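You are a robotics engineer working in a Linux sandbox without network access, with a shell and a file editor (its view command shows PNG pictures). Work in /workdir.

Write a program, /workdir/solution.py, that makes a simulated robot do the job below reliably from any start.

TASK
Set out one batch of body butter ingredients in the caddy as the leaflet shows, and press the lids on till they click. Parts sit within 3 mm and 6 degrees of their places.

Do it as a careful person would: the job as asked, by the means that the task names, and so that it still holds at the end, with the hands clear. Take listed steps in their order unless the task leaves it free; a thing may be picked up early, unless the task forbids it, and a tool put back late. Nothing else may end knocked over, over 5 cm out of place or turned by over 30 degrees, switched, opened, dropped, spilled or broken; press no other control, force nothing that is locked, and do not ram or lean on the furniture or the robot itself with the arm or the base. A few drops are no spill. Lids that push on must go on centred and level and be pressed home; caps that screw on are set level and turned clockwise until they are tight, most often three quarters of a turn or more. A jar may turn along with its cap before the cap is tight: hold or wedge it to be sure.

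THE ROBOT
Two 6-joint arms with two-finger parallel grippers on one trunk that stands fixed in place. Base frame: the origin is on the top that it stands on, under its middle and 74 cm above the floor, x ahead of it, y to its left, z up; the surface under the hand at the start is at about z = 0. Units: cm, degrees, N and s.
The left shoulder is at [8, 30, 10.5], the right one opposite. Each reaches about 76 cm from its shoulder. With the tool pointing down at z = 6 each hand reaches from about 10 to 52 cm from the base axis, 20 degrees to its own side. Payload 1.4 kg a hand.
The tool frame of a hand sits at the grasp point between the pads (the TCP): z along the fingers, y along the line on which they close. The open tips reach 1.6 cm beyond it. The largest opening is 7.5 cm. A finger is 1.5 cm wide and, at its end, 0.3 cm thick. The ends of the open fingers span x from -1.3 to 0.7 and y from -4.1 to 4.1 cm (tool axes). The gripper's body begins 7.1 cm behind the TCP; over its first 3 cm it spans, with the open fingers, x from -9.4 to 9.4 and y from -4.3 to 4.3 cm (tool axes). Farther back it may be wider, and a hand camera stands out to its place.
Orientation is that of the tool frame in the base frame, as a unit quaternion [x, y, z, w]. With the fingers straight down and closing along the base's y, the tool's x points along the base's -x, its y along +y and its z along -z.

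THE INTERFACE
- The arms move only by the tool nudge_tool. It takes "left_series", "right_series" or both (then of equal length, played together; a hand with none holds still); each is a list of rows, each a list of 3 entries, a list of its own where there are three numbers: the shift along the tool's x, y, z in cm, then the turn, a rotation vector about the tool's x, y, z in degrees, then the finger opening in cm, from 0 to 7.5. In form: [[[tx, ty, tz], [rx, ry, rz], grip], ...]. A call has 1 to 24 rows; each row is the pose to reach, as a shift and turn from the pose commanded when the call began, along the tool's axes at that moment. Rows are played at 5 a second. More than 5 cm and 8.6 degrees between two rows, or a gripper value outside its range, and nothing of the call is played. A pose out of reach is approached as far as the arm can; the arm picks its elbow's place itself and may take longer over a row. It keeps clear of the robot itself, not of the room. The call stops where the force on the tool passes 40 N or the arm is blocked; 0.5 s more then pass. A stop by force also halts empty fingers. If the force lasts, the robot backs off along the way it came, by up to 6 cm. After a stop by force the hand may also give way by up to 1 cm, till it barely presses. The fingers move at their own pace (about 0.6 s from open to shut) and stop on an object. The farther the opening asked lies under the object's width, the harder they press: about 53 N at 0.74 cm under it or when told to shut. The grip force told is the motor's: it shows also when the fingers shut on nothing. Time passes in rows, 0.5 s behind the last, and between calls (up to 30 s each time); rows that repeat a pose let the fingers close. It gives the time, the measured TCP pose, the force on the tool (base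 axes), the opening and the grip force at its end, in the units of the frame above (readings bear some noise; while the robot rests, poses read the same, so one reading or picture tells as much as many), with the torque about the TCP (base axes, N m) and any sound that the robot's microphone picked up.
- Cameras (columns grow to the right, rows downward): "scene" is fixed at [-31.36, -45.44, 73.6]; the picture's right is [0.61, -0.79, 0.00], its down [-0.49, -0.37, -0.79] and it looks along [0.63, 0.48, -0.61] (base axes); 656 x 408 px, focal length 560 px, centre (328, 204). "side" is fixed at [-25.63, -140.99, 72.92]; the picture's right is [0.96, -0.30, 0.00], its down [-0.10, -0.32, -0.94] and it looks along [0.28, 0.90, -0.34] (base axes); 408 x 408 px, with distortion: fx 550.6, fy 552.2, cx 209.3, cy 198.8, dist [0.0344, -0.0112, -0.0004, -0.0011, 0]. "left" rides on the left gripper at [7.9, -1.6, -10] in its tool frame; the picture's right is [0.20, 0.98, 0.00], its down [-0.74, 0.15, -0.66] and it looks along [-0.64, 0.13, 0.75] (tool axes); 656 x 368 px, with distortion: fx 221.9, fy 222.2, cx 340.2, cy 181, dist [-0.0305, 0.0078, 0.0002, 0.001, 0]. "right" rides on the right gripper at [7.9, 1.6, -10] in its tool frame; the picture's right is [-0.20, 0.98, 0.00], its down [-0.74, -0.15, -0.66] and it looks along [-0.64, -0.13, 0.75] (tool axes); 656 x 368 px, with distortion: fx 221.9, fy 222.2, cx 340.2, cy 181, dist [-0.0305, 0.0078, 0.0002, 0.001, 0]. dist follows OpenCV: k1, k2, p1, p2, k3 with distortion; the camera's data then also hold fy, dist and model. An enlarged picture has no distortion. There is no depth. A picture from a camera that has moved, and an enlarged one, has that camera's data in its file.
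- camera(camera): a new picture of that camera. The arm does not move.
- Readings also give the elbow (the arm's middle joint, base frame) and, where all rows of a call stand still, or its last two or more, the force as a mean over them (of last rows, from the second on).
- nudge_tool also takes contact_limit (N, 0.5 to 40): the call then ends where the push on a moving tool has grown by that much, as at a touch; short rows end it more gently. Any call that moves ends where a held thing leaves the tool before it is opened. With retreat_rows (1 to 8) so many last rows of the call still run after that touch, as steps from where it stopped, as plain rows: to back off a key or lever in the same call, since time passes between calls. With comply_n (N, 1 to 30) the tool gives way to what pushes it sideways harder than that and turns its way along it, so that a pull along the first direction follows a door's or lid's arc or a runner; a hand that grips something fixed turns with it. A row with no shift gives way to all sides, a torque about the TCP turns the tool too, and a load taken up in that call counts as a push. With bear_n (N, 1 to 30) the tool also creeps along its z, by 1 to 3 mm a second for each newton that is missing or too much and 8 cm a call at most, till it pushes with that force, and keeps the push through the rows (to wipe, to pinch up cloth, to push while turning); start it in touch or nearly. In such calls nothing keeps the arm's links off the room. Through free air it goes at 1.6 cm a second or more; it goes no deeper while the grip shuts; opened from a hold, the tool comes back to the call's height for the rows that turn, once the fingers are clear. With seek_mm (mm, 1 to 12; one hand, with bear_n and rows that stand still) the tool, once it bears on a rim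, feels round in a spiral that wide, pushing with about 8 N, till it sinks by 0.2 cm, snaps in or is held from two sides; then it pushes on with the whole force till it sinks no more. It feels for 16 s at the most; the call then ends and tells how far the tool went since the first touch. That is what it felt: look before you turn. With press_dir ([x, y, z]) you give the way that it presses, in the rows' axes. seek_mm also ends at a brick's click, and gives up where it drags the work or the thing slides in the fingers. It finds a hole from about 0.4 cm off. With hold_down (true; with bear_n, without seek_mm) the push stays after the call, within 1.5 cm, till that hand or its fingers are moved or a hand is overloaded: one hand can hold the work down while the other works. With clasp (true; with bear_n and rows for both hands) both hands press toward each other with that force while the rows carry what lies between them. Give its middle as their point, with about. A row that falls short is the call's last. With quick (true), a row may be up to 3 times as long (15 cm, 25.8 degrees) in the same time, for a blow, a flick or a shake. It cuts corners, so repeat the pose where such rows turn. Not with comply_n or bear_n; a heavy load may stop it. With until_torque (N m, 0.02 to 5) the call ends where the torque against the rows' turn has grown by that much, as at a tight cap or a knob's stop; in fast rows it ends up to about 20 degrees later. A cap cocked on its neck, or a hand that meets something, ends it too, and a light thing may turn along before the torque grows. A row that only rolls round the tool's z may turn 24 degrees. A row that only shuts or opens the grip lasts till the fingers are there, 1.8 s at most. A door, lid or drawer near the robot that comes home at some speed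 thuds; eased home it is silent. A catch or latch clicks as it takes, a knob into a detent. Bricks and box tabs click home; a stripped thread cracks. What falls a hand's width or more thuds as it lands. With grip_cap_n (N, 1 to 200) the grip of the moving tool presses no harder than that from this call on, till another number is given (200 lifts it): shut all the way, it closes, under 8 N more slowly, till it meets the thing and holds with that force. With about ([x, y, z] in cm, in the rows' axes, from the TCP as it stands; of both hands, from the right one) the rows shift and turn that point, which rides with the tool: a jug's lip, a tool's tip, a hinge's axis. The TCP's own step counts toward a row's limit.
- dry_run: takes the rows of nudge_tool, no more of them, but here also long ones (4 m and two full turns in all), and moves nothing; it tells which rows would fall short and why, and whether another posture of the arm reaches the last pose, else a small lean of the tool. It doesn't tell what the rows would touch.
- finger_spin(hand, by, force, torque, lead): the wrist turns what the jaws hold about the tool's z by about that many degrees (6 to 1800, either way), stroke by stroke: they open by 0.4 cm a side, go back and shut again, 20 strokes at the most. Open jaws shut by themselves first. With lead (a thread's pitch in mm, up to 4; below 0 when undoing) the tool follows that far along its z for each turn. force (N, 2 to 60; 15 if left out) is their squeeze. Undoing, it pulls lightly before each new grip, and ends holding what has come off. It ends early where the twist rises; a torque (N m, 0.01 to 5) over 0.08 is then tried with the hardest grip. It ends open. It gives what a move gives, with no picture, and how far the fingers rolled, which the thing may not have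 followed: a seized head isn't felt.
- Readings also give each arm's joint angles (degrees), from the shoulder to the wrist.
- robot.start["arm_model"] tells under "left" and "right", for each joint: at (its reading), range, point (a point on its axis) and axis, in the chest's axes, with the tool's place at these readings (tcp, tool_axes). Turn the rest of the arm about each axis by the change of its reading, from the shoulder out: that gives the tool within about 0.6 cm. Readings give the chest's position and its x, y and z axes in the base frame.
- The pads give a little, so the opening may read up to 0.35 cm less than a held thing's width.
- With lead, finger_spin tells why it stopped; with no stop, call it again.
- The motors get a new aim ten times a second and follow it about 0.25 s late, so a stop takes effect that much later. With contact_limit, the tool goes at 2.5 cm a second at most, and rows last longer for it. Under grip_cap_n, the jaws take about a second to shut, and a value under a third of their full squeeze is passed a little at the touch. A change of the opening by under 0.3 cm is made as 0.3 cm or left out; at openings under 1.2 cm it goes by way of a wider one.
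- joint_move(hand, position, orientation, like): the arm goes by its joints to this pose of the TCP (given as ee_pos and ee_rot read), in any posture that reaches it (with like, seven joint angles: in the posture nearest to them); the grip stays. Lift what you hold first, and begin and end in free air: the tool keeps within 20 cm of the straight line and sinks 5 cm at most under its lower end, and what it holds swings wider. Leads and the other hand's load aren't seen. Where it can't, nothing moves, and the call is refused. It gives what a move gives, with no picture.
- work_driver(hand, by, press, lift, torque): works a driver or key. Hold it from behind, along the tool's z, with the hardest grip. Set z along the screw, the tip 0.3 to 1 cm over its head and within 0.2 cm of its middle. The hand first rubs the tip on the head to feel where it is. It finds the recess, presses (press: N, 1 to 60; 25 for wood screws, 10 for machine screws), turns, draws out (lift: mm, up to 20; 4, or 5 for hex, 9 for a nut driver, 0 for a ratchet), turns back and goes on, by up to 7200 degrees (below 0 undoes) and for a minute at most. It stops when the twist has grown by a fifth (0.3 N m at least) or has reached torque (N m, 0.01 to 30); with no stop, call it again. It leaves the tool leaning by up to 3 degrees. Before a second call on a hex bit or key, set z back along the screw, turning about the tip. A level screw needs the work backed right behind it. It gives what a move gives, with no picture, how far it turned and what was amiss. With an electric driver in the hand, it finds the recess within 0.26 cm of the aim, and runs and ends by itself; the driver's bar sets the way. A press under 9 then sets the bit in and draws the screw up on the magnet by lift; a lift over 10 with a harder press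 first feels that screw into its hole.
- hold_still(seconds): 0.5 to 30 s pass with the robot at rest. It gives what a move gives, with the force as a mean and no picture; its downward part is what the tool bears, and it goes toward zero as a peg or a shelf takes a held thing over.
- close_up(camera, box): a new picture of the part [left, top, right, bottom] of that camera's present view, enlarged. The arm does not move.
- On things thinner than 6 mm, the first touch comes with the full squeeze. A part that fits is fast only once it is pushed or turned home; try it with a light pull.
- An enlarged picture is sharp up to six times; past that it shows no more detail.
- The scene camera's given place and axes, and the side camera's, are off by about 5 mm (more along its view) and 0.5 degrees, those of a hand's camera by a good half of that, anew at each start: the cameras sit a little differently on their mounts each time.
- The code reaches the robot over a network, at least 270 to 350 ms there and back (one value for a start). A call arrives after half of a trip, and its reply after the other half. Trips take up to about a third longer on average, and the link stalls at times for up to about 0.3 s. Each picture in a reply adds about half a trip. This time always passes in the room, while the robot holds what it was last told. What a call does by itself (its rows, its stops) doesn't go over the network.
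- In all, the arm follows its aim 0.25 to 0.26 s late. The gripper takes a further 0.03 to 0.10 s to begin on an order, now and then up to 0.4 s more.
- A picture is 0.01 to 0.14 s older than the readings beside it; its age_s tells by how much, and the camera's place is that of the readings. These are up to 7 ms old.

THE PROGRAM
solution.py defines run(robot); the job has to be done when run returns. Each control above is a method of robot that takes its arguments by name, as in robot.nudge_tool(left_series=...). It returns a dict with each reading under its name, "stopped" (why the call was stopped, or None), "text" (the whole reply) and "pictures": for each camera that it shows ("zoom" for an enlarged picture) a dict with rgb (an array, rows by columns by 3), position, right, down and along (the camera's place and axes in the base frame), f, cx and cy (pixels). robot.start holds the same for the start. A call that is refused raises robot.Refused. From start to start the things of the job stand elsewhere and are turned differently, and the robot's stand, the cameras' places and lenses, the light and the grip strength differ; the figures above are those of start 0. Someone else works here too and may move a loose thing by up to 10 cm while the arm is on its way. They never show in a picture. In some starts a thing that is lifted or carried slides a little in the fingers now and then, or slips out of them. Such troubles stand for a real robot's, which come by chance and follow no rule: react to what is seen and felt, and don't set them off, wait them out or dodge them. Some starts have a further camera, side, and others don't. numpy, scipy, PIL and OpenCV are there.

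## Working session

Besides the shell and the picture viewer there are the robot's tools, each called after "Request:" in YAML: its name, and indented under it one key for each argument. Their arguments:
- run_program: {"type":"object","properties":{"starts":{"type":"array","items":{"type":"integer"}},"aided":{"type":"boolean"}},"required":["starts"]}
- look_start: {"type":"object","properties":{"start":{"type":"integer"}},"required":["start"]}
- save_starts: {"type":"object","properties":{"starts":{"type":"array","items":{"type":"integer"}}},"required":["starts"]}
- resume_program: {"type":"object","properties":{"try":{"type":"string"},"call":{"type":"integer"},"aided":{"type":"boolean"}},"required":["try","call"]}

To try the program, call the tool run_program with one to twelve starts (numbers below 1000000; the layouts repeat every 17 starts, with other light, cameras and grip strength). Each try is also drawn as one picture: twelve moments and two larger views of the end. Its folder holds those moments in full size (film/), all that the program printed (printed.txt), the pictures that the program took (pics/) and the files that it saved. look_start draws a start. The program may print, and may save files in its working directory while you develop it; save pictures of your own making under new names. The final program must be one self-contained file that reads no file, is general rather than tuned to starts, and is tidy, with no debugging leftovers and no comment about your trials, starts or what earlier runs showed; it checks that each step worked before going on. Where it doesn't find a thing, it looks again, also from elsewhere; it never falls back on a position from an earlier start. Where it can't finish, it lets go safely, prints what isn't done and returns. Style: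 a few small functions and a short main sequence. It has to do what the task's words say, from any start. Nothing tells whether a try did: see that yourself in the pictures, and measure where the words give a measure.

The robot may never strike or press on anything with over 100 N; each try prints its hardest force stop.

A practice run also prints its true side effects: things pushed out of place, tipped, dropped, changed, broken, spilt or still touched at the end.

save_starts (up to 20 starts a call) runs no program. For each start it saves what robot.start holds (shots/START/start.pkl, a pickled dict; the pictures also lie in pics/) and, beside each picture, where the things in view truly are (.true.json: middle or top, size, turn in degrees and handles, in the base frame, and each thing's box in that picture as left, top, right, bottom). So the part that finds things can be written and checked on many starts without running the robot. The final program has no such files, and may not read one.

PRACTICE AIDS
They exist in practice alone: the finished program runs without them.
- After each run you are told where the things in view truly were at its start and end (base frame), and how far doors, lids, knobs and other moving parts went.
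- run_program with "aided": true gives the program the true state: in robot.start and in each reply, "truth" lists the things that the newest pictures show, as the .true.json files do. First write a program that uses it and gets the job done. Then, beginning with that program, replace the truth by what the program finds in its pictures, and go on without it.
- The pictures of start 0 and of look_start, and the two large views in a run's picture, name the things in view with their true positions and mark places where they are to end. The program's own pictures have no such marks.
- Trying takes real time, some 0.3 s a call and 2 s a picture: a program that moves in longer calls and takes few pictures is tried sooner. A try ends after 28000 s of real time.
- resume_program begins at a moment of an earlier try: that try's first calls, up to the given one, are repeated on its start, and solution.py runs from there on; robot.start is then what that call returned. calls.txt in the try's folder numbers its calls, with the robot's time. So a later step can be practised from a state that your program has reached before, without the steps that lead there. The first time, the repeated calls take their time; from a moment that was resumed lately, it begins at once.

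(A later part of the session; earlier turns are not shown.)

```bash
cd /workdir/dev/src; cat a_geom.py b_arm.py c_view.py
```

```text
from collections import namedtuple
from contextlib import suppress
from functools import cached_property, lru_cache
from itertools import chain
from operator import attrgetter

import cv2
import numpy as np
from scipy.ndimage import distance_transform_edt, gaussian_filter1d
from scipy.optimize import least_squares, linear_sum_assignment
from scipy.spatial.transform import Rotation

UP = np.array([0.0, 0.0, 1.0])
DOWN = np.diag([-1.0, 1.0, -1.0])
RING = np.array([(np.cos(a), np.sin(a), 0) for a in np.radians(np.arange(0, 360, 30))])


def unit(v):
    return v / np.maximum(np.linalg.norm(v, axis=-1, keepdims=True), 1e-9)


def turn(vector):
    return cv2.Rodrigues(np.asarray(vector, float))[0]


def turn_of(R):
    return Rotation.from_matrix(R).as_rotvec()


def yaw_of(T):
    return np.arctan2(T[1, 0], T[0, 0])


def pose(place=(0, 0, 0), R=np.eye(3)):
    T = np.eye(4)
    T[:3, :3], T[:3, 3] = R, place
    return T


def carry(T, points):
    return np.asarray(points, float) @ T[:3, :3].T + T[:3, 3]


def standing(place, axis=UP):
    """A round thing's pose from its middle and axis."""
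    normal = np.cross(UP, axis) + [1e-6, 0, 0]
    return pose(place, turn(unit(normal) * np.arctan2(np.linalg.norm(normal), axis[2])))


def angle(a, b):
    """Degrees between two unit vectors."""
    return np.degrees(np.arccos(np.clip(a @ b, -1, 1)))


def nudged(T, x):
    """T shifted by x[:3] and turned about its own origin by x[3:], in the outer axes."""
    return pose(T[:3, 3] + x[:3], turn(x[3:6]) @ T[:3, :3])


class Chain:
    """The kinematics of one arm: a turn, three parallel bends, a sideways bend and a roll."""

    def __init__(self, start, side):
        model = start["arm_model"][side]
        points = np.array(model["point"]) + start["chest position"]
        shoulder, elbow, wrist = points[[1, 3, 4]]
        tool = pose(np.add(model["tcp"], start["chest position"]), np.array(model["tool_axes"]).T)
        cross = points[6] + np.dot(points[5] - points[6], model["axis"][6]) * np.array(model["axis"][6])
        self.base = np.r_[points[0, :2], shoulder[2]]
        self.links = np.linalg.norm([shoulder - self.base, elbow - shoulder, wrist - elbow, cross - wrist], axis=1)
        self.crook = np.arccos(unit(elbow - shoulder) @ unit(wrist - elbow)) - np.radians(model["at"][3])
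        self.cross = carry(np.linalg.inv(tool), cross) * [1, 0, 1]
        self.limits = np.radians(np.array(model["range"])[[0, 1, 3, 4, 5, 6]].T)

    def forward(self, q):
        slopes = np.array([np.pi / 2, q[1], q[1] + q[2] + self.crook, q[1] + q[2] + q[3]])
        out, up = self.links @ np.sin(slopes), self.links @ np.cos(slopes)
        R = turn(q[0] * UP) @ turn([0, slopes[3] - np.pi, 0]) @ turn([q[4] - np.pi / 2, 0, 0]) @ turn(q[5] * UP) @ DOWN
        return pose(self.base + [out * np.cos(q[0]), out * np.sin(q[0]), up] - R @ self.cross, R)

    def inverse(self, T):
        x, y, up = carry(T, self.cross) - self.base
        swing = np.arctan2(y, x)
        R = turn(-swing * UP) @ T[:3, :3] @ DOWN
        pitch, side, roll = np.arctan2(R[0, 2], R[2, 2]), -np.arcsin(R[1, 2]), np.arctan2(R[1, 0], R[1, 1])
        offset, upper, fore, last = self.links
        out, up = np.hypot(x, y) - offset + last * np.sin(pitch), up + last * np.cos(pitch)
        bend = np.arccos(np.clip((out ** 2 + up ** 2 - upper ** 2 - fore ** 2) / (2 * upper * fore), -1, 1))
        shoulder = np.arctan2(out, up) - np.arctan2(fore * np.sin(bend), upper + fore * np.cos(bend))
        elbow = bend - self.crook
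        return np.array([swing, shoulder, elbow, pitch + np.pi - shoulder - elbow, side + np.pi / 2, roll])
PLAY = np.radians([0.21, 0.52, 0.46, 0.32, 0.3, 0.3])  # how far a joint trails its command
STICK = np.array([1.5, 12, 12, 6, 6, 6])  # lead taken up for each unit of motion after a reversal
OPEN = 7.5


class Arm:
    """Moves one arm. Poses are true ones: the readings, corrected by the arm's calibration."""

    def __init__(self, robot, side):
        self.robot, self.side = robot, side
        self.chain = Chain(robot.start, side)
        self.offsets, self.shift, self.gain = np.zeros(6), np.zeros(3), np.ones(3)
        self.lag, self.grip, self.load, self.clicks = np.zeros(6), OPEN, None, 0
        self.read(robot.start)
        self.lens = lens = robot.start["pictures"][side]
        axes = Rotation.from_matrix(np.array([lens["right"], lens["down"], lens["along"]]).T).as_matrix()
        self.camera = np.linalg.inv(self.reading) @ pose(lens["position"], axes)

    def read(self, reply):
        self.reply = reply
        R = Rotation.from_quat(reply[self.side + "_ee_rot"]).as_matrix()
        self.reading = pose(reply[self.side + "_ee_pos"], R)
        self.q = self.chain.inverse(self.reading)
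        self.opening = reply[self.side + "_opening"]
        self.clicks += any(line.startswith("heard") and ("snap" in line or "click" in line) for line in reply.get("text", "").split("\n"))

    def forward(self, q):
        return pose(self.shift) @ self.chain.forward(q + self.offsets)

    def inverse(self, T):
        return self.chain.inverse(pose(-self.shift) @ T) - self.offsets

    @property
    def tool(self):
        return self.forward(self.q)

    def play(self, joints, grip=None, **options):
        """One call through these joint readings, each joint led by its play."""
        self.grip = self.grip if grip is None else grip
        origin = np.linalg.inv(self.chain.forward(self.q + self.lag))
        rows, lag, last = [], self.lag, self.q
        for q in joints:
            lag, last = np.clip(lag + STICK * (q - last), -PLAY, PLAY), q
            step = origin @ self.chain.forward(q + lag)
            rows.append([step[:3, 3].tolist(), np.degrees(turn_of(step[:3, :3])).tolist(), float(self.grip)])
        self.read(self.robot.nudge_tool(**{self.side + "_series": rows}, **options))
        self.lag = np.clip(lag + last - self.q, -PLAY, PLAY) * (not self.reply["stopped"])
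        return self.reply

    def view(self, picture, q, opening, margin=0.012):
        view = View(picture, self.forward(q) @ self.camera, self.gain)
        for piece in hand_pieces(opening):
            view.hide(carry(self.forward(q), piece), margin)
        return view

    def follow(self, corners, pace=3.5, grip=None, **options):
        """Goes through these joint readings at so many cm a row; False if it was stopped."""
        way = np.vstack([np.linspace(a, b, 12) for a, b in zip([self.q, *corners], corners)])
        poses = [self.chain.forward(q) for q in way]
        rows = np.cumsum([0] + [max(np.linalg.norm(b[:3, 3] - a[:3, 3]) / pace, np.linalg.norm(turn_of(a[:3, :3].T @ b[:3, :3])) / 0.11) + 1e-6
                                for a, b in zip(poses, poses[1:])])
        at = np.linspace(0, rows[-1], int(rows[-1]) + 2)[1:]
        joints = np.array([np.interp(at, rows, column) for column in way.T]).T
        for part in np.array_split(joints, len(joints) // 23 + 1):
            if self.play([*part, part[-1]], grip, **options)["stopped"]:
                return False
        return True

    def line(self, tool, pace=2.0, grip=None, **options):
        """Goes straight to the tool pose."""
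        now = self.tool
        change = np.r_[tool[:3, 3] - now[:3, 3], turn_of(tool[:3, :3] @ now[:3, :3].T)]
        return self.follow([self.inverse(nudged(now, share * change)) for share in (0.25, 0.5, 0.75, 1)], pace, grip, **options)

    def settle(self, tool, within=0.15):
        """Corrects small errors of place till the tool is that near the pose."""
        for _ in range(3):
            if np.linalg.norm(self.tool[:3, 3] - tool[:3, 3]) > within:
                self.line(tool, 1)

    def fingers(self, opening, **options):
        self.grip = opening
        self.read(self.robot.nudge_tool(**{self.side + "_series": [[[0, 0, 0], [0, 0, 0], opening]] * 2}, **options))

    def bear(self, force):
        """Pushes straight down with that force for a few seconds."""
        rows = [[[0, 0, 0], [0, 0, 0], self.grip]] * 12
        self.read(self.robot.nudge_tool(**{self.side + "_series": rows}, bear_n=force, press_dir=(-self.tool[2, :3]).tolist()))

    def snap(self, box=(0, 0, 656, 368)):
        reply = self.robot.close_up(camera=self.side, box=[int(b) for b in box])
        if self.side + "_ee_pos" in reply:
            self.read(reply)
        return reply["pictures"]["zoom"], self.q, self.opening

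    def look(self, point=None, radius=4.0):
        """The whole view, or an enlarged one of that much around a point."""
        if point is None:
            return self.view(*self.snap())
        whole = View(self.lens, self.tool @ self.camera)
        half = np.clip(radius * whole.scale(point) * np.array([1.3, 1]), [40, 31], [239, 184])
        middle = np.clip(whole.project(point), half, [656, 368] - half)
        return self.view(*self.snap(np.r_[middle - half, middle + half]))
def hand_pieces(opening):
    """The corners of the fingers and of the gripper's body at their two ends, in the tool's axes."""
    def end(corners, ys):
        return [(x, y, z) for x, z in corners for y in ys]

    h = opening / 2
    fingers = [[end([(-0.6, 1.6), (0.7, 1.6)], (s * h, s * (h + 0.3))), end([(-9.4, -5.5), (0.7, -6)], (s * h, s * (h + 2.5)))] for s in (-1, 1)]
    return np.array(fingers + [[end([(-9.4, z), (0.7, z)], (-4.6, 4.6)) for z in (-6, -9)]])


class View:
    """A picture and the pose of its camera. What the hand hides reads as NaN."""

    def __init__(self, picture, T, gain=1.0):
        self.rgb, self.T = (picture["rgb"] * gain).astype(np.float32), T
        self.f, self.centre = picture["f"], np.array([picture["cx"], picture["cy"]])

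    def hide(self, points, margin):
        mask = np.zeros(self.rgb.shape[:2], np.uint8)
        hull = cv2.convexHull(np.clip(self.project(points.reshape(-1, 3)), -2e4, 2e4).astype(np.int32))
        cv2.fillConvexPoly(mask, hull, 1)
        cv2.polylines(mask, [hull], True, 1, max(1, int(2 * margin * self.f)))
        self.rgb[mask > 0] = np.nan

    @cached_property
    def edges(self):
        """For each pixel the distance to the nearest edge, and that edge's doubled direction times its clearness."""
        smooth = cv2.GaussianBlur(np.sqrt(self.rgb) * 16, (5, 5), 0.8)
        dx, dy = (np.nan_to_num(cv2.Sobel(smooth, -1, *order)) for order in ((1, 0), (0, 1)))
        lines = cv2.Canny(dx.astype(np.int16), dy.astype(np.int16), 12, 20, L2gradient=True)
        distance, nearest = distance_transform_edt(lines == 0, return_indices=True)
        doubled = (((dy - 1j * dx) ** 2).sum(2) / ((dx ** 2 + dy ** 2).sum(2) + 900))[tuple(nearest)]
        return np.dstack([distance + 0 * smooth[..., 0], doubled.real, doubled.imag]).astype(np.float32)

    def project(self, points):
        local = (np.asarray(points, float) - self.T[:3, 3]) @ self.T[:3, :3]
        return local[..., :2] / np.maximum(local[..., 2:], 0.01) * self.f + self.centre

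    def ray(self, uv):
        return np.r_[(uv - self.centre) / self.f, 1] @ self.T[:3, :3].T

    def scale(self, point):
        """Pixels to the centimetre at that point."""
        return self.f / np.maximum(1.0, (point - self.T[:3, 3]) @ self.T[:3, 2])

    def worth(self, points):
        """How well the points show, from 0 to 1."""
        return np.isfinite(self.colours(points)[:, 0]) * np.clip(2.5 - np.linalg.norm(points - self.T[:3, 3], axis=1) / 22, 0, 1)

    def colours(self, points):
        return sample(self.rgb, self.project(points))

    def across(self, points, tangents):
        """Where points of an outline show, and the direction across the outline there."""
        uv = self.project(points)
        along = unit(self.project(points + 0.01 * tangents) - uv)
        return uv, along[..., ::-1] * [-1, 1]


def sample(image, uv):
    grid = np.resize(np.clip(uv, -9, 9999).astype(np.float32), (uv.size // 256 + 1, 128, 2))
    values = cv2.remap(image, grid, None, cv2.INTER_LINEAR, borderValue=(np.nan,) * 4)
    return values.reshape(-1, 3)[:uv.size // 2].reshape(*uv.shape[:-1], 3)


def nearest_edges(view, uv, normals, signs, reach):
    """Offsets in pixels to the best edge across each outline point, and the edges' strengths."""
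    blur = max(0.7, reach / 5)
    steps = np.arange(-24, 25) * (reach + 3 * blur) / 24
    profiles = sample(view.rgb, uv[:, None] + normals[:, None] * steps[:, None])
    profiles = gaussian_filter1d(profiles, 0.5 * blur / (steps[1] - steps[0]), axis=1, order=1, truncate=3) * blur / (steps[1] - steps[0])
    strength = np.where(signs[:, None] == 0, np.linalg.norm(profiles, axis=2) / 1.7, signs[:, None] * profiles.mean(2))
    seen = np.isfinite(strength[:, np.abs(steps) <= reach / 2]).all(1)
    strength = np.nan_to_num(strength)
    peaks = (strength >= np.roll(strength, 1, 1)) & (strength >= np.roll(strength, -1, 1)) & (np.abs(steps) <= reach)
    best = np.clip((np.sqrt(np.maximum(strength, 0)) * peaks * np.exp(-0.7 * (steps / reach) ** 2)).argmax(1), 1, 47)
    a, b, c = (strength[np.arange(len(uv)), best + k] for k in (-1, 0, 1))
    offsets = steps[best] + (steps[1] - steps[0]) * np.clip((a - c) / np.minimum(2 * (a - 2 * b + c), -1e-6), -1, 1)
    return offsets, np.where(seen, b * (best > 1), np.nan)


def fit(view, outline, T, spread, reaches):
    """Refines the pose T of a thing till its outline lies on the picture's edges.

    spread: how far T may be off (cm and radians); reaches: how far edges are sought, round by round (cm).
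    Gives the pose, the share of the visible outline that fits, and the share that is visible.
    """
    x, spread = np.zeros(6), np.repeat(spread, 6 // len(spread))
    for reach in reaches:
        now = nudged(T, x)
        points, tangents, signs = outline(carry(np.linalg.inv(now), view.T[:3, 3]))
        uv, normals = view.across(carry(now, points), tangents @ now[:3, :3].T)
        reach = max(1.5, reach * view.scale(now[:3, 3]))
        offsets, strength = nearest_edges(view, uv, normals, signs, reach)
        clear = np.nan_to_num(strength) ** 2 / (np.nan_to_num(strength) ** 2 + 9)
        slopes = np.array([((view.project(carry(nudged(T, x + d), points)) - uv) * normals).sum(1) for d in 1e-4 * np.eye(6)]).T / 1e-4
        step, noise = np.zeros(6), max(0.4, reach / 6)
        for width in noise * np.array([6, 4, 2, 1.5, 1, 1]):
            weights = clear / (1 + ((offsets - slopes @ step) / width) ** 2) ** 2 / (2 * noise) ** 2
            step = np.linalg.solve((slopes.T * weights) @ slopes + np.diag(spread ** -2.0), slopes.T @ (weights * offsets) - x / spread ** 2)
        x = x + step
    seen = np.isfinite(strength)
    fits = clear * (np.abs(offsets - slopes @ step) < 2 * noise)
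    return nudged(T, x), fits.sum() / max(1, seen.sum()), seen.mean()


LABELS = [(u - 3.53, u + 3.53, -1.63, 0.63) for u in (-8.2, 0, 8.2)] + [(u - 2.92, u + 2.92, -4.975, -3.435) for u in (-4.4, 4.4)]
CADDY, CADDY_TOP = (-12.8, 12.8, -7.0, 7.0), 3.5
BOARD, BOARD_TOP = (-16.0, 16.0, -33.0, 33.0), 1.0
STEP = 0.4  # of the maps in which flat things are sought
GRID = np.stack(np.meshgrid(np.arange(-10, 75, STEP), np.arange(-75, 95, STEP), indexing="ij"), -1)


def rectangles(boxes, sign, spacing):
    """The outline of flat rectangles, for fit."""
    points, tangents = [], []
    for u0, u1, v0, v1 in boxes:
        corners = np.array([(u0, v0, 0), (u1, v0, 0), (u1, v1, 0), (u0, v1, 0)])
        for a, b in zip(corners, np.roll(corners, -1, 0)):
            row = np.linspace(a, b, int(np.linalg.norm(b - a) / spacing) + 3)[1:-1]
            points.extend(row)
            tangents.extend([unit(b - a)] * len(row))
    return np.array(points), np.array(tangents), np.full(len(points), sign)


def inside(boxes, xy, T=pose(), margin=0.0):
    """Whether the places lie in any of the boxes, which are given in the axes of the level pose T."""
    u, v = np.moveaxis((xy - T[:2, 3]) @ T[:2, :2], -1, 0)
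    return np.any([(u > a - margin) & (u < b + margin) & (v > c - margin) & (v < d + margin) for a, b, c, d in boxes], 0)


def ground(view, height):
    """The view's colours on the map's grid at that height, as far as it sees well."""
    points = np.dstack([GRID, np.full(GRID.shape[:2], height)])
    near = np.linalg.norm(points - view.T[:3, 3], axis=2, keepdims=True) < 70
    return np.where(near, view.colours(points), np.nan)


def match(values, height, pattern, radius, yaws):
    """The best score and pose of a flat pattern in a map, at one of the turns given in degrees."""
    values = np.nan_to_num(values).astype(np.float32)
    span = np.arange(-int(radius / STEP), int(radius / STEP) + 1) * STEP
    around, best = np.stack(np.meshgrid(span, span, indexing="ij"), -1), (-np.inf, None)
    for yaw in np.radians(yaws):
        kernel = pattern(around @ turn(yaw * UP)[:2, :2]).astype(np.float32)
        scores = cv2.filter2D(values, -1, kernel / np.abs(kernel).sum(), borderType=cv2.BORDER_CONSTANT)
        at = np.unravel_index(scores.argmax(), scores.shape)
        if scores[at] > best[0]:
            best = scores[at], pose([*GRID[at], height], turn(yaw * UP))
    return best


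def greenness(rgb):
    return np.clip((rgb[..., 1] / (rgb[..., 0] + 1) - 1.12) * 12, -1, 1)


def label_or_wood(rgb):
    wood = np.clip((rgb[..., 0] / (rgb[..., 1] + 5) - 1.1) * 8, 0, 1)
    return np.clip((rgb.min(-1) - 140) / 50, 0, 1) - wood


def caddy_outline(eye):
    return CADDY_OUTLINE


CADDY_OUTLINE = rectangles(LABELS, -1, 0.5)


def levelled(caddy):
    return pose([*caddy[:2, 3], CADDY_TOP], turn(yaw_of(caddy) * UP))


def find_caddy(view, like=None):
    """The caddy's pose, or None; like is a pose with about the right turn. The camera may be tipped."""
    def pattern(uv):
        return 3.0 * inside(LABELS, uv) - inside([CADDY], uv)

    yaws = np.arange(0, 360, 5) if like is None else np.degrees(yaw_of(like)) + np.arange(-10, 11, 5)
    T, found = view.T, []
    for pitch in np.radians([-6, -3, 0, 3, 6]):
        view.T = nudged(T, np.r_[0, 0, 0, pitch * unit(np.cross(T[:3, 2], UP))])
        score, caddy = match(label_or_wood(ground(view, CADDY_TOP)), CADDY_TOP, pattern, 15, yaws)
        found.append((score, T @ np.linalg.inv(view.T) @ caddy))
    view.T = T
    caddy, share, seen = fit(view, caddy_outline, max(found, key=lambda f: f[0])[1], (3, 0.1), (1, 0.7, 0.5, 0.3, 0.15, 0.1))
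    return caddy if share > 0.88 and seen > 0.65 else None


def find_board_and_leaflet(views):
    """The poses of the green board and of the leaflet's foot, from the middle colours of all views."""
    maps = np.sort([ground(view, 0.7) for view in views], 0)
    middle = np.take_along_axis(maps, np.isfinite(maps).sum(0, keepdims=True) // 2 % len(views), 0)[0]
    board = match(greenness(middle), 0, lambda uv: 2.0 * inside([BOARD], uv) - inside([BOARD], uv, margin=3), 41, range(-90, 90, 2))[1]
    white = np.clip(middle.min(2) - 150, -30, 30)
    white[inside([BOARD], GRID, board)] = -30
    foot, around = [(0, 2.5, -21, 21), (0, 6, -21, -18), (0, 6, 18, 21)], [(-2.5, 0, -21, 21), (0, 6, -24, -21), (0, 6, 21, 24)]
    return board, match(white, 0, lambda uv: 1.0 * inside(foot, uv) - inside(around, uv), 25, range(-40, 41, 2))[1]
```

```bash
cd /workdir/dev/src; cat d_calib.py e_room.py f_parts.py
```

```text
def balance_colours(arm, pictures):
    """Sets the camera's gains so that the board shows its usual green."""
    pixels = np.concatenate([p["rgb"][::4, ::4].reshape(-1, 3) for p in pictures]).astype(float)
    green = pixels[(pixels[:, 1] > 1.12 * pixels[:, 0]) & (pixels[:, 1] > pixels[:, 2]) & (pixels[:, 1] > 70)]
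    if len(green) > 100:
        arm.gain = np.array([116, 145, 133]) / np.median(green, 0)


def calibrate_camera(arm, pictures):
    """Finds where the camera truly sits from the open fingertips, which stay dark in all pictures."""
    view, A, b = View(pictures[0], arm.camera), np.zeros((3, 3)), np.zeros(3)
    bright = cv2.resize(np.sort([p["rgb"].max(2) for p in pictures], 0)[-3], None, fx=4, fy=4, interpolation=cv2.INTER_CUBIC)
    for tip in np.array([(0.7, -3.9, 1.6), (0.7, 3.9, 1.6)]):
        size = int(6.5 * view.scale(tip))
        u, v = ((view.project(tip) + 0.5) * 4).astype(int) - size
        window = bright[v:v + 2 * size, u:u + 2 * size]
        blobs = cv2.connectedComponents(np.uint8(window < np.percentile(window, [1, 45]).mean()))[1]
        rows, cols = np.nonzero(blobs == blobs.flat[window.argmin()])
        apex = np.array([u + cols[rows <= rows.min() + size / 16].mean(), v + rows.min()])
        ray = unit(view.ray((apex + 0.5) / 4 - 0.5))
        A, b = A + np.eye(3) - np.outer(ray, ray), b + tip - ray * (ray @ tip)
    arm.camera[:3, 3] = np.linalg.solve(A, b)


def calibrate_arms(arms, sightings, caddy):
    """Fits the arms' joint offsets and the level caddy's pose to sightings (arm, q, caddy in the camera's axes)."""
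    def apply(x):
        for arm, (offsets, slip) in zip(arms, [(x[k:k + 6], x[k + 6:k + 9]) for k in (3, 12)]):
            rest = arm.chain.inverse(pose(arm.chain.base + [34, 0, 1.5], DOWN))
            arm.offsets = offsets.copy()
            arm.shift = (arm.chain.forward(rest) - arm.chain.forward(rest + offsets))[:3, 3] + slip
        return pose([x[0], x[1], CADDY_TOP], turn(x[2] * UP))

    def errors(x):
        back = np.linalg.inv(apply(x))
        gaps = [back @ arm.forward(q) @ arm.camera @ seen for arm, q, seen in sightings]
        spread = np.tile([0.015, 0.012, 0.012, 0.08, 0.05, 0.06, 0.5, 0.5, 0.5], 2)
        return np.concatenate([np.r_[gap[:3, 3] / 0.2, turn_of(gap[:3, :3]) / 0.007] for gap in gaps] + [x[3:] / spread])

    result = least_squares(errors, np.r_[caddy[:2, 3], yaw_of(caddy), np.zeros(18)], loss="soft_l1")
    return apply(result.x), result.fun[:-18].reshape(-1, 6)
def solid(T, height, radius=0.0, half=(0, 0)):
    """An upright prism on the pose T: a cylinder, a box or a box with round corners."""
    return np.r_[np.linalg.inv(T)[:3].ravel(), height, radius, half]


def clearance(solids, balls):
    """The least gap between any of the solids and any of the balls (x, y, z, radius)."""
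    frames, sizes = solids[:, :12].reshape(-1, 3, 4), solids[:, 12:, None]
    local = frames[:, :, :3] @ balls[:, :3].T + frames[:, :, 3:]
    side = np.linalg.norm(np.maximum(np.abs(local[:, :2]) - sizes[:, 2:], 0), axis=1) - sizes[:, 1]
    up = np.maximum(-local[:, 2], local[:, 2] - sizes[:, 0])
    return (np.hypot(np.maximum(side, 0), np.maximum(up, 0)) - balls[:, 3]).min()


def carry_balls(T, balls):
    return np.c_[carry(T, balls[:, :3]), balls[:, 3]]


def hand_balls(arm, opening):
    """Balls that cover the hand with a margin, in the tool's axes."""
    balls = [(*(a + share * (b - a)), 0.2 + 0.3 * share) for finger in hand_pieces(opening)[:2] for a, b in zip(*finger)
             for share in (0, 0.1, 0.2, 0.35, 0.5, 0.75, 1)]
    balls += [(x, y, -7.4, 1.9) for x in (-8, -4.4, -0.8) for y in (-3.2, 0, 3.2)]
    balls += [(-4.4, 0, z, 3.8) for z in (-11, -14, -17)]
    lens = arm.camera[:3, 3]
    return np.array(balls + [(2, lens[1] / 3, -10.5, 1.7), (5, lens[1] * 2 / 3, -11, 1.7), (*(lens + [0.3, 0, -0.8]), 2.3)])


def wrist_balls(arm, tool):
    """Balls that cover the wrist's motors."""
    q = arm.chain.inverse(tool)
    wrist = pose(carry(tool, arm.chain.cross), turn(q[0] * UP) @ turn([0, q[1:4].sum() - np.pi, 0]))
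    return carry_balls(wrist, np.array([(6.5, 0, 0, 4.7), (5, 0, 5, 4.0), (0, 0, 7.4, 5.0)]))


def arm_solids(arm, tool):
    """An arm's foot, upper arm and shoulder, with the margin that the robot itself keeps."""
    q = arm.chain.inverse(tool)
    shoulder = pose(arm.chain.base, turn(q[0] * UP)) @ pose([arm.chain.links[0], 0, 0], turn([0, q[1], 0]))
    return [solid(pose(arm.chain.base * [1, 1, 0]), 9, 4.3), solid(shoulder, arm.chain.links[1], 2.1, (1.2, 2.0)),
            solid(shoulder @ pose([0, 4.2, 0], turn([np.pi / 2, 0, 0])), 8.4, 4.2)]


TRUNK = [solid(pose(), 4.5, 5.3), solid(pose(), 11, 4.0), solid(pose([0, 0, 8], turn([0, -0.33, 0])), 60, 2.8)]

# Heights count from a part's middle. hold: where the pads take it. Its edges show as rings (radius, height,
# and the way that the hiding end face looks: 1 up, -1 down, 0 for glass) and as walls (radius, from, to).
Shape = namedtuple("Shape", "radius height hold squeeze lean rings walls")
POT = Shape(2.3, 3.8, 1.0, 20, 60, ((2.3, 1.9, 0), (2.06, 1.9, 0), (2.3, -1.53, 0), (2.3, -1.78, -1)), ((2.3, -1.8, 1.9),))
DISC = Shape(1.8, 1.5, 0.65, 5, 30, ((1.79, 0.65, 1), (1.79, -0.65, -1)), ((1.79, -0.65, 0.65),))
LID = Shape(2.6, 1.3, 0.5, 30, 40, ((2.6, 0.65, 1), (2.6, -0.57, -1)), ((2.6, -0.6, 0.65),))
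VIAL = Shape(1.45, 7.0, 0.3, 20, 60, ((1.0, 3.5, 1), (1.07, 1.7, -1), (1.45, -3.35, -1)), ((1.08, 1.7, 3.5), (1.45, -3.4, 0.5)))
Kind = namedtuple("Kind", "shape colour stock")
KINDS = {"pot": Kind(POT, None, 3), "lid": Kind(LID, (158, 163, 170), 3),
         "beeswax": Kind(DISC, (200, 141, 66), 1), "shea butter": Kind(DISC, (229, 215, 88), 2),
         "coconut oil": Kind(DISC, (228, 232, 229), 2), "cocoa butter": Kind(DISC, (102, 74, 58), 2),
         "lavender": Kind(VIAL, (42, 53, 92), 1), "tea tree": Kind(VIAL, (38, 67, 46), 1), "clove": Kind(VIAL, (51, 48, 38), 1)}


class Part:
    """A round thing. Its pose T has the origin in its middle and z along its axis."""

    def __init__(self, kind, T, score=1.0):
        self.kind, self.shape, self.T, self.score = kind, KINDS[kind].shape, T, score

    @property
    def middle(self):
        return self.T[:3, 3]

    def solid(self):
        return solid(self.T @ pose(-self.shape.height / 2 * UP), self.shape.height, self.shape.radius + 0.2)

    def balls(self):
        reach = max(0, self.shape.height / 2 - 0.7)
        return np.array([(0, 0, z, self.shape.radius + 0.3) for z in (-reach, 0, reach)])

    def touches(self, other):
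        return clearance(self.solid()[None], carry_balls(other.T, other.balls())) < -1.0


class Room:
    """What is known of the bench. Seated parts have their poses in the caddy's axes."""

    def __init__(self, arms, caddy, board, leaflet):
        self.arms, self.caddy, self.board, self.leaflet = arms, caddy, board, leaflet
        self.loose, self.seated, self.failures = [], [], []

    def other(self, arm):
        return self.arms[arm is self.arms[0]]

    def floor(self, xy):
        """The height of what things stand on there."""
        return np.where(inside([CADDY], xy, self.caddy), CADDY_TOP, BOARD_TOP * inside([BOARD], xy, self.board))

    def under(self, goal):
        """What is seated at the goal's well already, from the bottom up."""
        return [part for part in self.seated if np.linalg.norm(part.middle[:2] - goal.middle[:2]) < 1]

    def grounded(self, part):
        """The part, raised as far as it seems to be sunk into the top under it."""
        rims = carry(part.T, np.vstack([part.shape.radius * RING + end * part.shape.height * UP for end in (-0.5, 0.5)]))
        floor = self.floor(rims[:, :2] + 0.6 * unit(part.middle[:2] - rims[:, :2]))
        part.T = pose(max(0, (floor - rims[:, 2]).max()) * UP) @ part.T
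        return part

    def settled(self, part):
        """The part as it comes to rest when it is let go."""
        return part if part.T[2, 2] < 0.7 else self.grounded(Part(part.kind, pose(part.middle * [1, 1, 0])))

    def solids(self, arm, but=()):
        """What that arm has to keep clear of while the other is parked; the first three are the tops."""
        other = self.other(arm)
        parked = other.forward(mirrored(other, PARKED))
        fixed = [solid(pose(-5 * UP), 5, 200), solid(self.board, BOARD_TOP, 0, BOARD[1::2]),
                 solid(self.caddy @ pose(-2.5 * UP), 2.5, 0, CADDY[1::2]),
                 solid(self.leaflet @ pose(R=turn([0, 0.6, 0])) @ pose([3.5, 0, 0]), 33, 0, (3, 22)), solid(parked @ pose([-2, 0, -28]), 30, 11)]
        parts = [p for p in self.loose if p not in but] + [Part(p.kind, self.caddy @ p.T) for p in self.seated if p not in but]
        return np.array(fixed + arm_solids(other, parked) + TRUNK + [p.solid() for p in parts])
RANDOM = np.random.default_rng(0)
CHANCE = 0.15  # the share of an outline that meets edges where there is no such thing


@lru_cache
def curves(shape, count):
    """Radius, height, angle (a multiple of the grazing one, plus a rest) and face of the points of an outline."""
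    s, one = np.linspace(-1, 1, count), np.ones(count)
    rings = [(r * one, z * one, *arc) for r, z, face in shape.rings for arc in ((s, 0 * s, 0 * s), (-s, np.pi * (1 + s), face * one))]
    walls = [(r * one, np.linspace(z0, z1, count), side * one, 0 * s, 0 * s) for r, z0, z1 in shape.walls for side in (-1, 1)]
    return np.array(rings + walls, np.float32).transpose(1, 0, 2)


def outlines(view, shape, middles, axes, count):
    """For many poses, the curves of the shape's outline as complex pixels, and which of the curves show."""
    r, z, grazing, rest, face = curves(shape, count)
    middles, axes = ((v @ view.T[:3, :3]).astype(np.float32) for v in (middles - view.T[:3, 3], axes))
    above = -(middles * axes).sum(1, keepdims=True)
    front = -middles - above * axes
    around = np.arccos(np.minimum(1, r[:, :1] / np.linalg.norm(front, axis=1)[:, None, None])) * grazing + rest
    frames = np.array([middles, unit(front), np.cross(axes, unit(front)), axes]).transpose(2, 0, 1)[..., None, None]
    cos, sin = r * np.cos(around), r * np.sin(around)
    x, y, depth = (middle + cos * ahead + sin * aside + z * axis for middle, ahead, aside, axis in frames)
    return (x + 1j * y) * (view.f / np.maximum(depth, 1)) + complex(*view.centre), face[:, 0] * (above - z[:, 0]) >= 0


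def agreement(view, shape, middles, axes, blur, count):
    """For many poses, the share of the outline that lies along edges; blur is what counts as near, in cm."""
    uv, shows = outlines(view, shape, middles, axes, count)
    along, uv = uv[..., 2:] - uv[..., :-2] + 1e-6, uv[..., 1:-1]
    distance, cos, sin = np.moveaxis(sample(view.edges, np.stack([uv.real, uv.imag], 3)), 3, 0)
    doubled, near = along / along.conj(), np.maximum(1, blur * view.scale(middles))[:, None, None]
    value = np.maximum(0, cos * doubled.real + sin * doubled.imag) ** 2 / (1 + (distance / near) ** 2)
    length = np.abs(along) * shows[..., None]
    rareness = 1 - (doubled.conj() * np.average(doubled, (1, 2), length, keepdims=True)).real  # straight lines count less
    return np.average(np.nan_to_num(value, nan=CHANCE), (1, 2), length * rareness)


def evolve(views, shape, T, spread, blurs, size, count):
    """Searches round the pose T; spread is that of the shift and of the axis, in T's axes. Gives score and pose."""
    tries = np.vstack([np.zeros(5), RANDOM.normal(size=(4 * size, 5))])
    for blur in blurs:
        shifts, axes = tries[:, :3] * spread[:3], unit(np.c_[tries[:, 3:] * spread[3:], np.ones(len(tries))])
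        scores = np.mean([agreement(view, shape, carry(T, shifts), axes @ T[:3, :3].T, blur, count) for view in views], 0)
        order = np.argsort(0.004 * (tries ** 2).sum(1) - scores)[:size // 4]
        a, b, c = tries[RANDOM.choice(order, (3, size))]
        tries = np.vstack([tries[order], a + 0.6 * (b - c) + 0.1 * blur * RANDOM.normal(size=a.shape)])
    return scores[order[0]], T @ standing(shifts[order[0]], axes[order[0]])


def locate(view, shape, T, spread):
    """Score and pose of a thing in an enlarged view."""
    return max((evolve([view], shape, T, spread, np.geomspace(0.3, 0.025, 22), 120, 14) for _ in range(4)), key=lambda found: found[0])


def colour_of(views, shape, T):
    """The colour of a vial's glass below and above its label, or of another part's top."""
    colours = []
    for view in views:
        front = RING[np.argsort(RING @ carry(np.linalg.inv(T), view.T[:3, 3]))[-4:]]
        points = [1.4 * front + z * UP for z in (-2.8, -2.3, 0.5)] if shape is VIAL else [r * RING + shape.height / 2 * UP for r in (0.5, 1.1)]
        colours.extend(view.colours(carry(T, np.vstack(points))))
    return np.ma.median(np.ma.masked_invalid(colours), 0).filled(0)


def kind_of(views, shape, T):
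    """How oddly coloured the thing is for the likeliest kind of that shape, and that kind."""
    if shape is POT:
        return 0, "pot"
    seen = np.log(colour_of(views, shape, T) + 5)
    gaps = {kind: seen - np.log(np.add(colour, 5)) for kind, (its, colour, _) in KINDS.items() if its is shape}
    return min((np.hypot(np.std(gap) / 0.06, np.mean(gap) / 0.3), kind) for kind, gap in gaps.items())


def rests(room, shape):
    """Sets of middles and axes in which the shape can rest: upright or tipped over the board's edge, and lying."""
    grid = GRID[::2, ::2]
    floor = room.floor(grid)
    reach = np.min([np.linalg.norm(grid - arm.chain.base[:2], axis=2) for arm in room.arms], 0)
    free = (reach < 62) & (grid[..., 0] > 0) & (floor < CADDY_TOP) & ~inside([(-shape.radius, 99, -21, 21)], grid, room.leaflet)
    slope = np.dstack(np.gradient(cv2.GaussianBlur(np.minimum(floor, BOARD_TOP), (0, 0), 1.3)))
    edge = free & (np.linalg.norm(slope, axis=2) > 0.025)
    places, level = np.dstack([grid, floor])[free], np.zeros((free.sum(), 3))
    tipped = np.c_[grid[edge], np.full(edge.sum(), 0.75)], unit(np.c_[-unit(slope[edge]), np.full(edge.sum(), shape.radius / 0.85)])
    yield np.vstack([places, tipped[0]]) + shape.height / 2 * UP, np.vstack([level + UP, tipped[1]])
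    if shape.height > shape.radius:
        yield np.vstack([places + shape.radius * UP] * len(RING)), np.vstack([level + heading for heading in RING])


def likely_poses(views, shape, middles, axes):
    """Those of the given poses that agree best with the views, well apart."""
    total, seen = np.zeros((2, len(middles)))
    for view in views:
        worth = view.worth(middles)
        which = np.nonzero(worth)[0]
        for some in (which[k:k + 4000] for k in range(0, len(which), 4000)):
            total[some] += worth[some] * agreement(view, shape, middles[some], axes[some], 0.4, 6)
        seen += worth
    scores = (total + CHANCE / 2) / (seen + 0.5)
    for _ in range(20):
        best = scores.argmax()
        if scores[best] > 0.22:
            yield standing(middles[best], axes[best])
        scores[np.linalg.norm(middles[:, :2] - middles[best, :2], axis=1) < 2.5] = 0


def find_parts(room, views):
    """The loose parts that these views show."""
    found, kept = [], []
    for shape in (POT, LID, DISC, VIAL):
        for T in (T for poses in rests(room, shape) for T in likely_poses(views, shape, *poses)):
            worth = np.array([view.worth(carry(T, 2.5 * np.vstack([np.eye(3), -np.eye(3)]))).mean() for view in views])
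            near = [views[k] for k in np.argsort(-worth)[:6] if worth[k] > worth.max() / 3]
            score, T = evolve(near, shape, T, (0.4, 0.4, 0.3, 0.15, 0.15), np.geomspace(0.3, 0.1, 12), 80, 8)
            odd, kind = kind_of(near[:4], shape, T)
            found.append(Part(kind, T, score - 0.05 * max(0, odd - 1.5) - 0.15 / len(near)))
    for part in sorted(found, key=lambda part: -part.score):
        lacking = sum(other.kind == part.kind for other in kept + room.seated) < KINDS[part.kind].stock
        if part.score > (0.235 if lacking else 0.35) and not any(part.touches(other) for other in kept):
            kept.append(room.grounded(part))
    return kept
```

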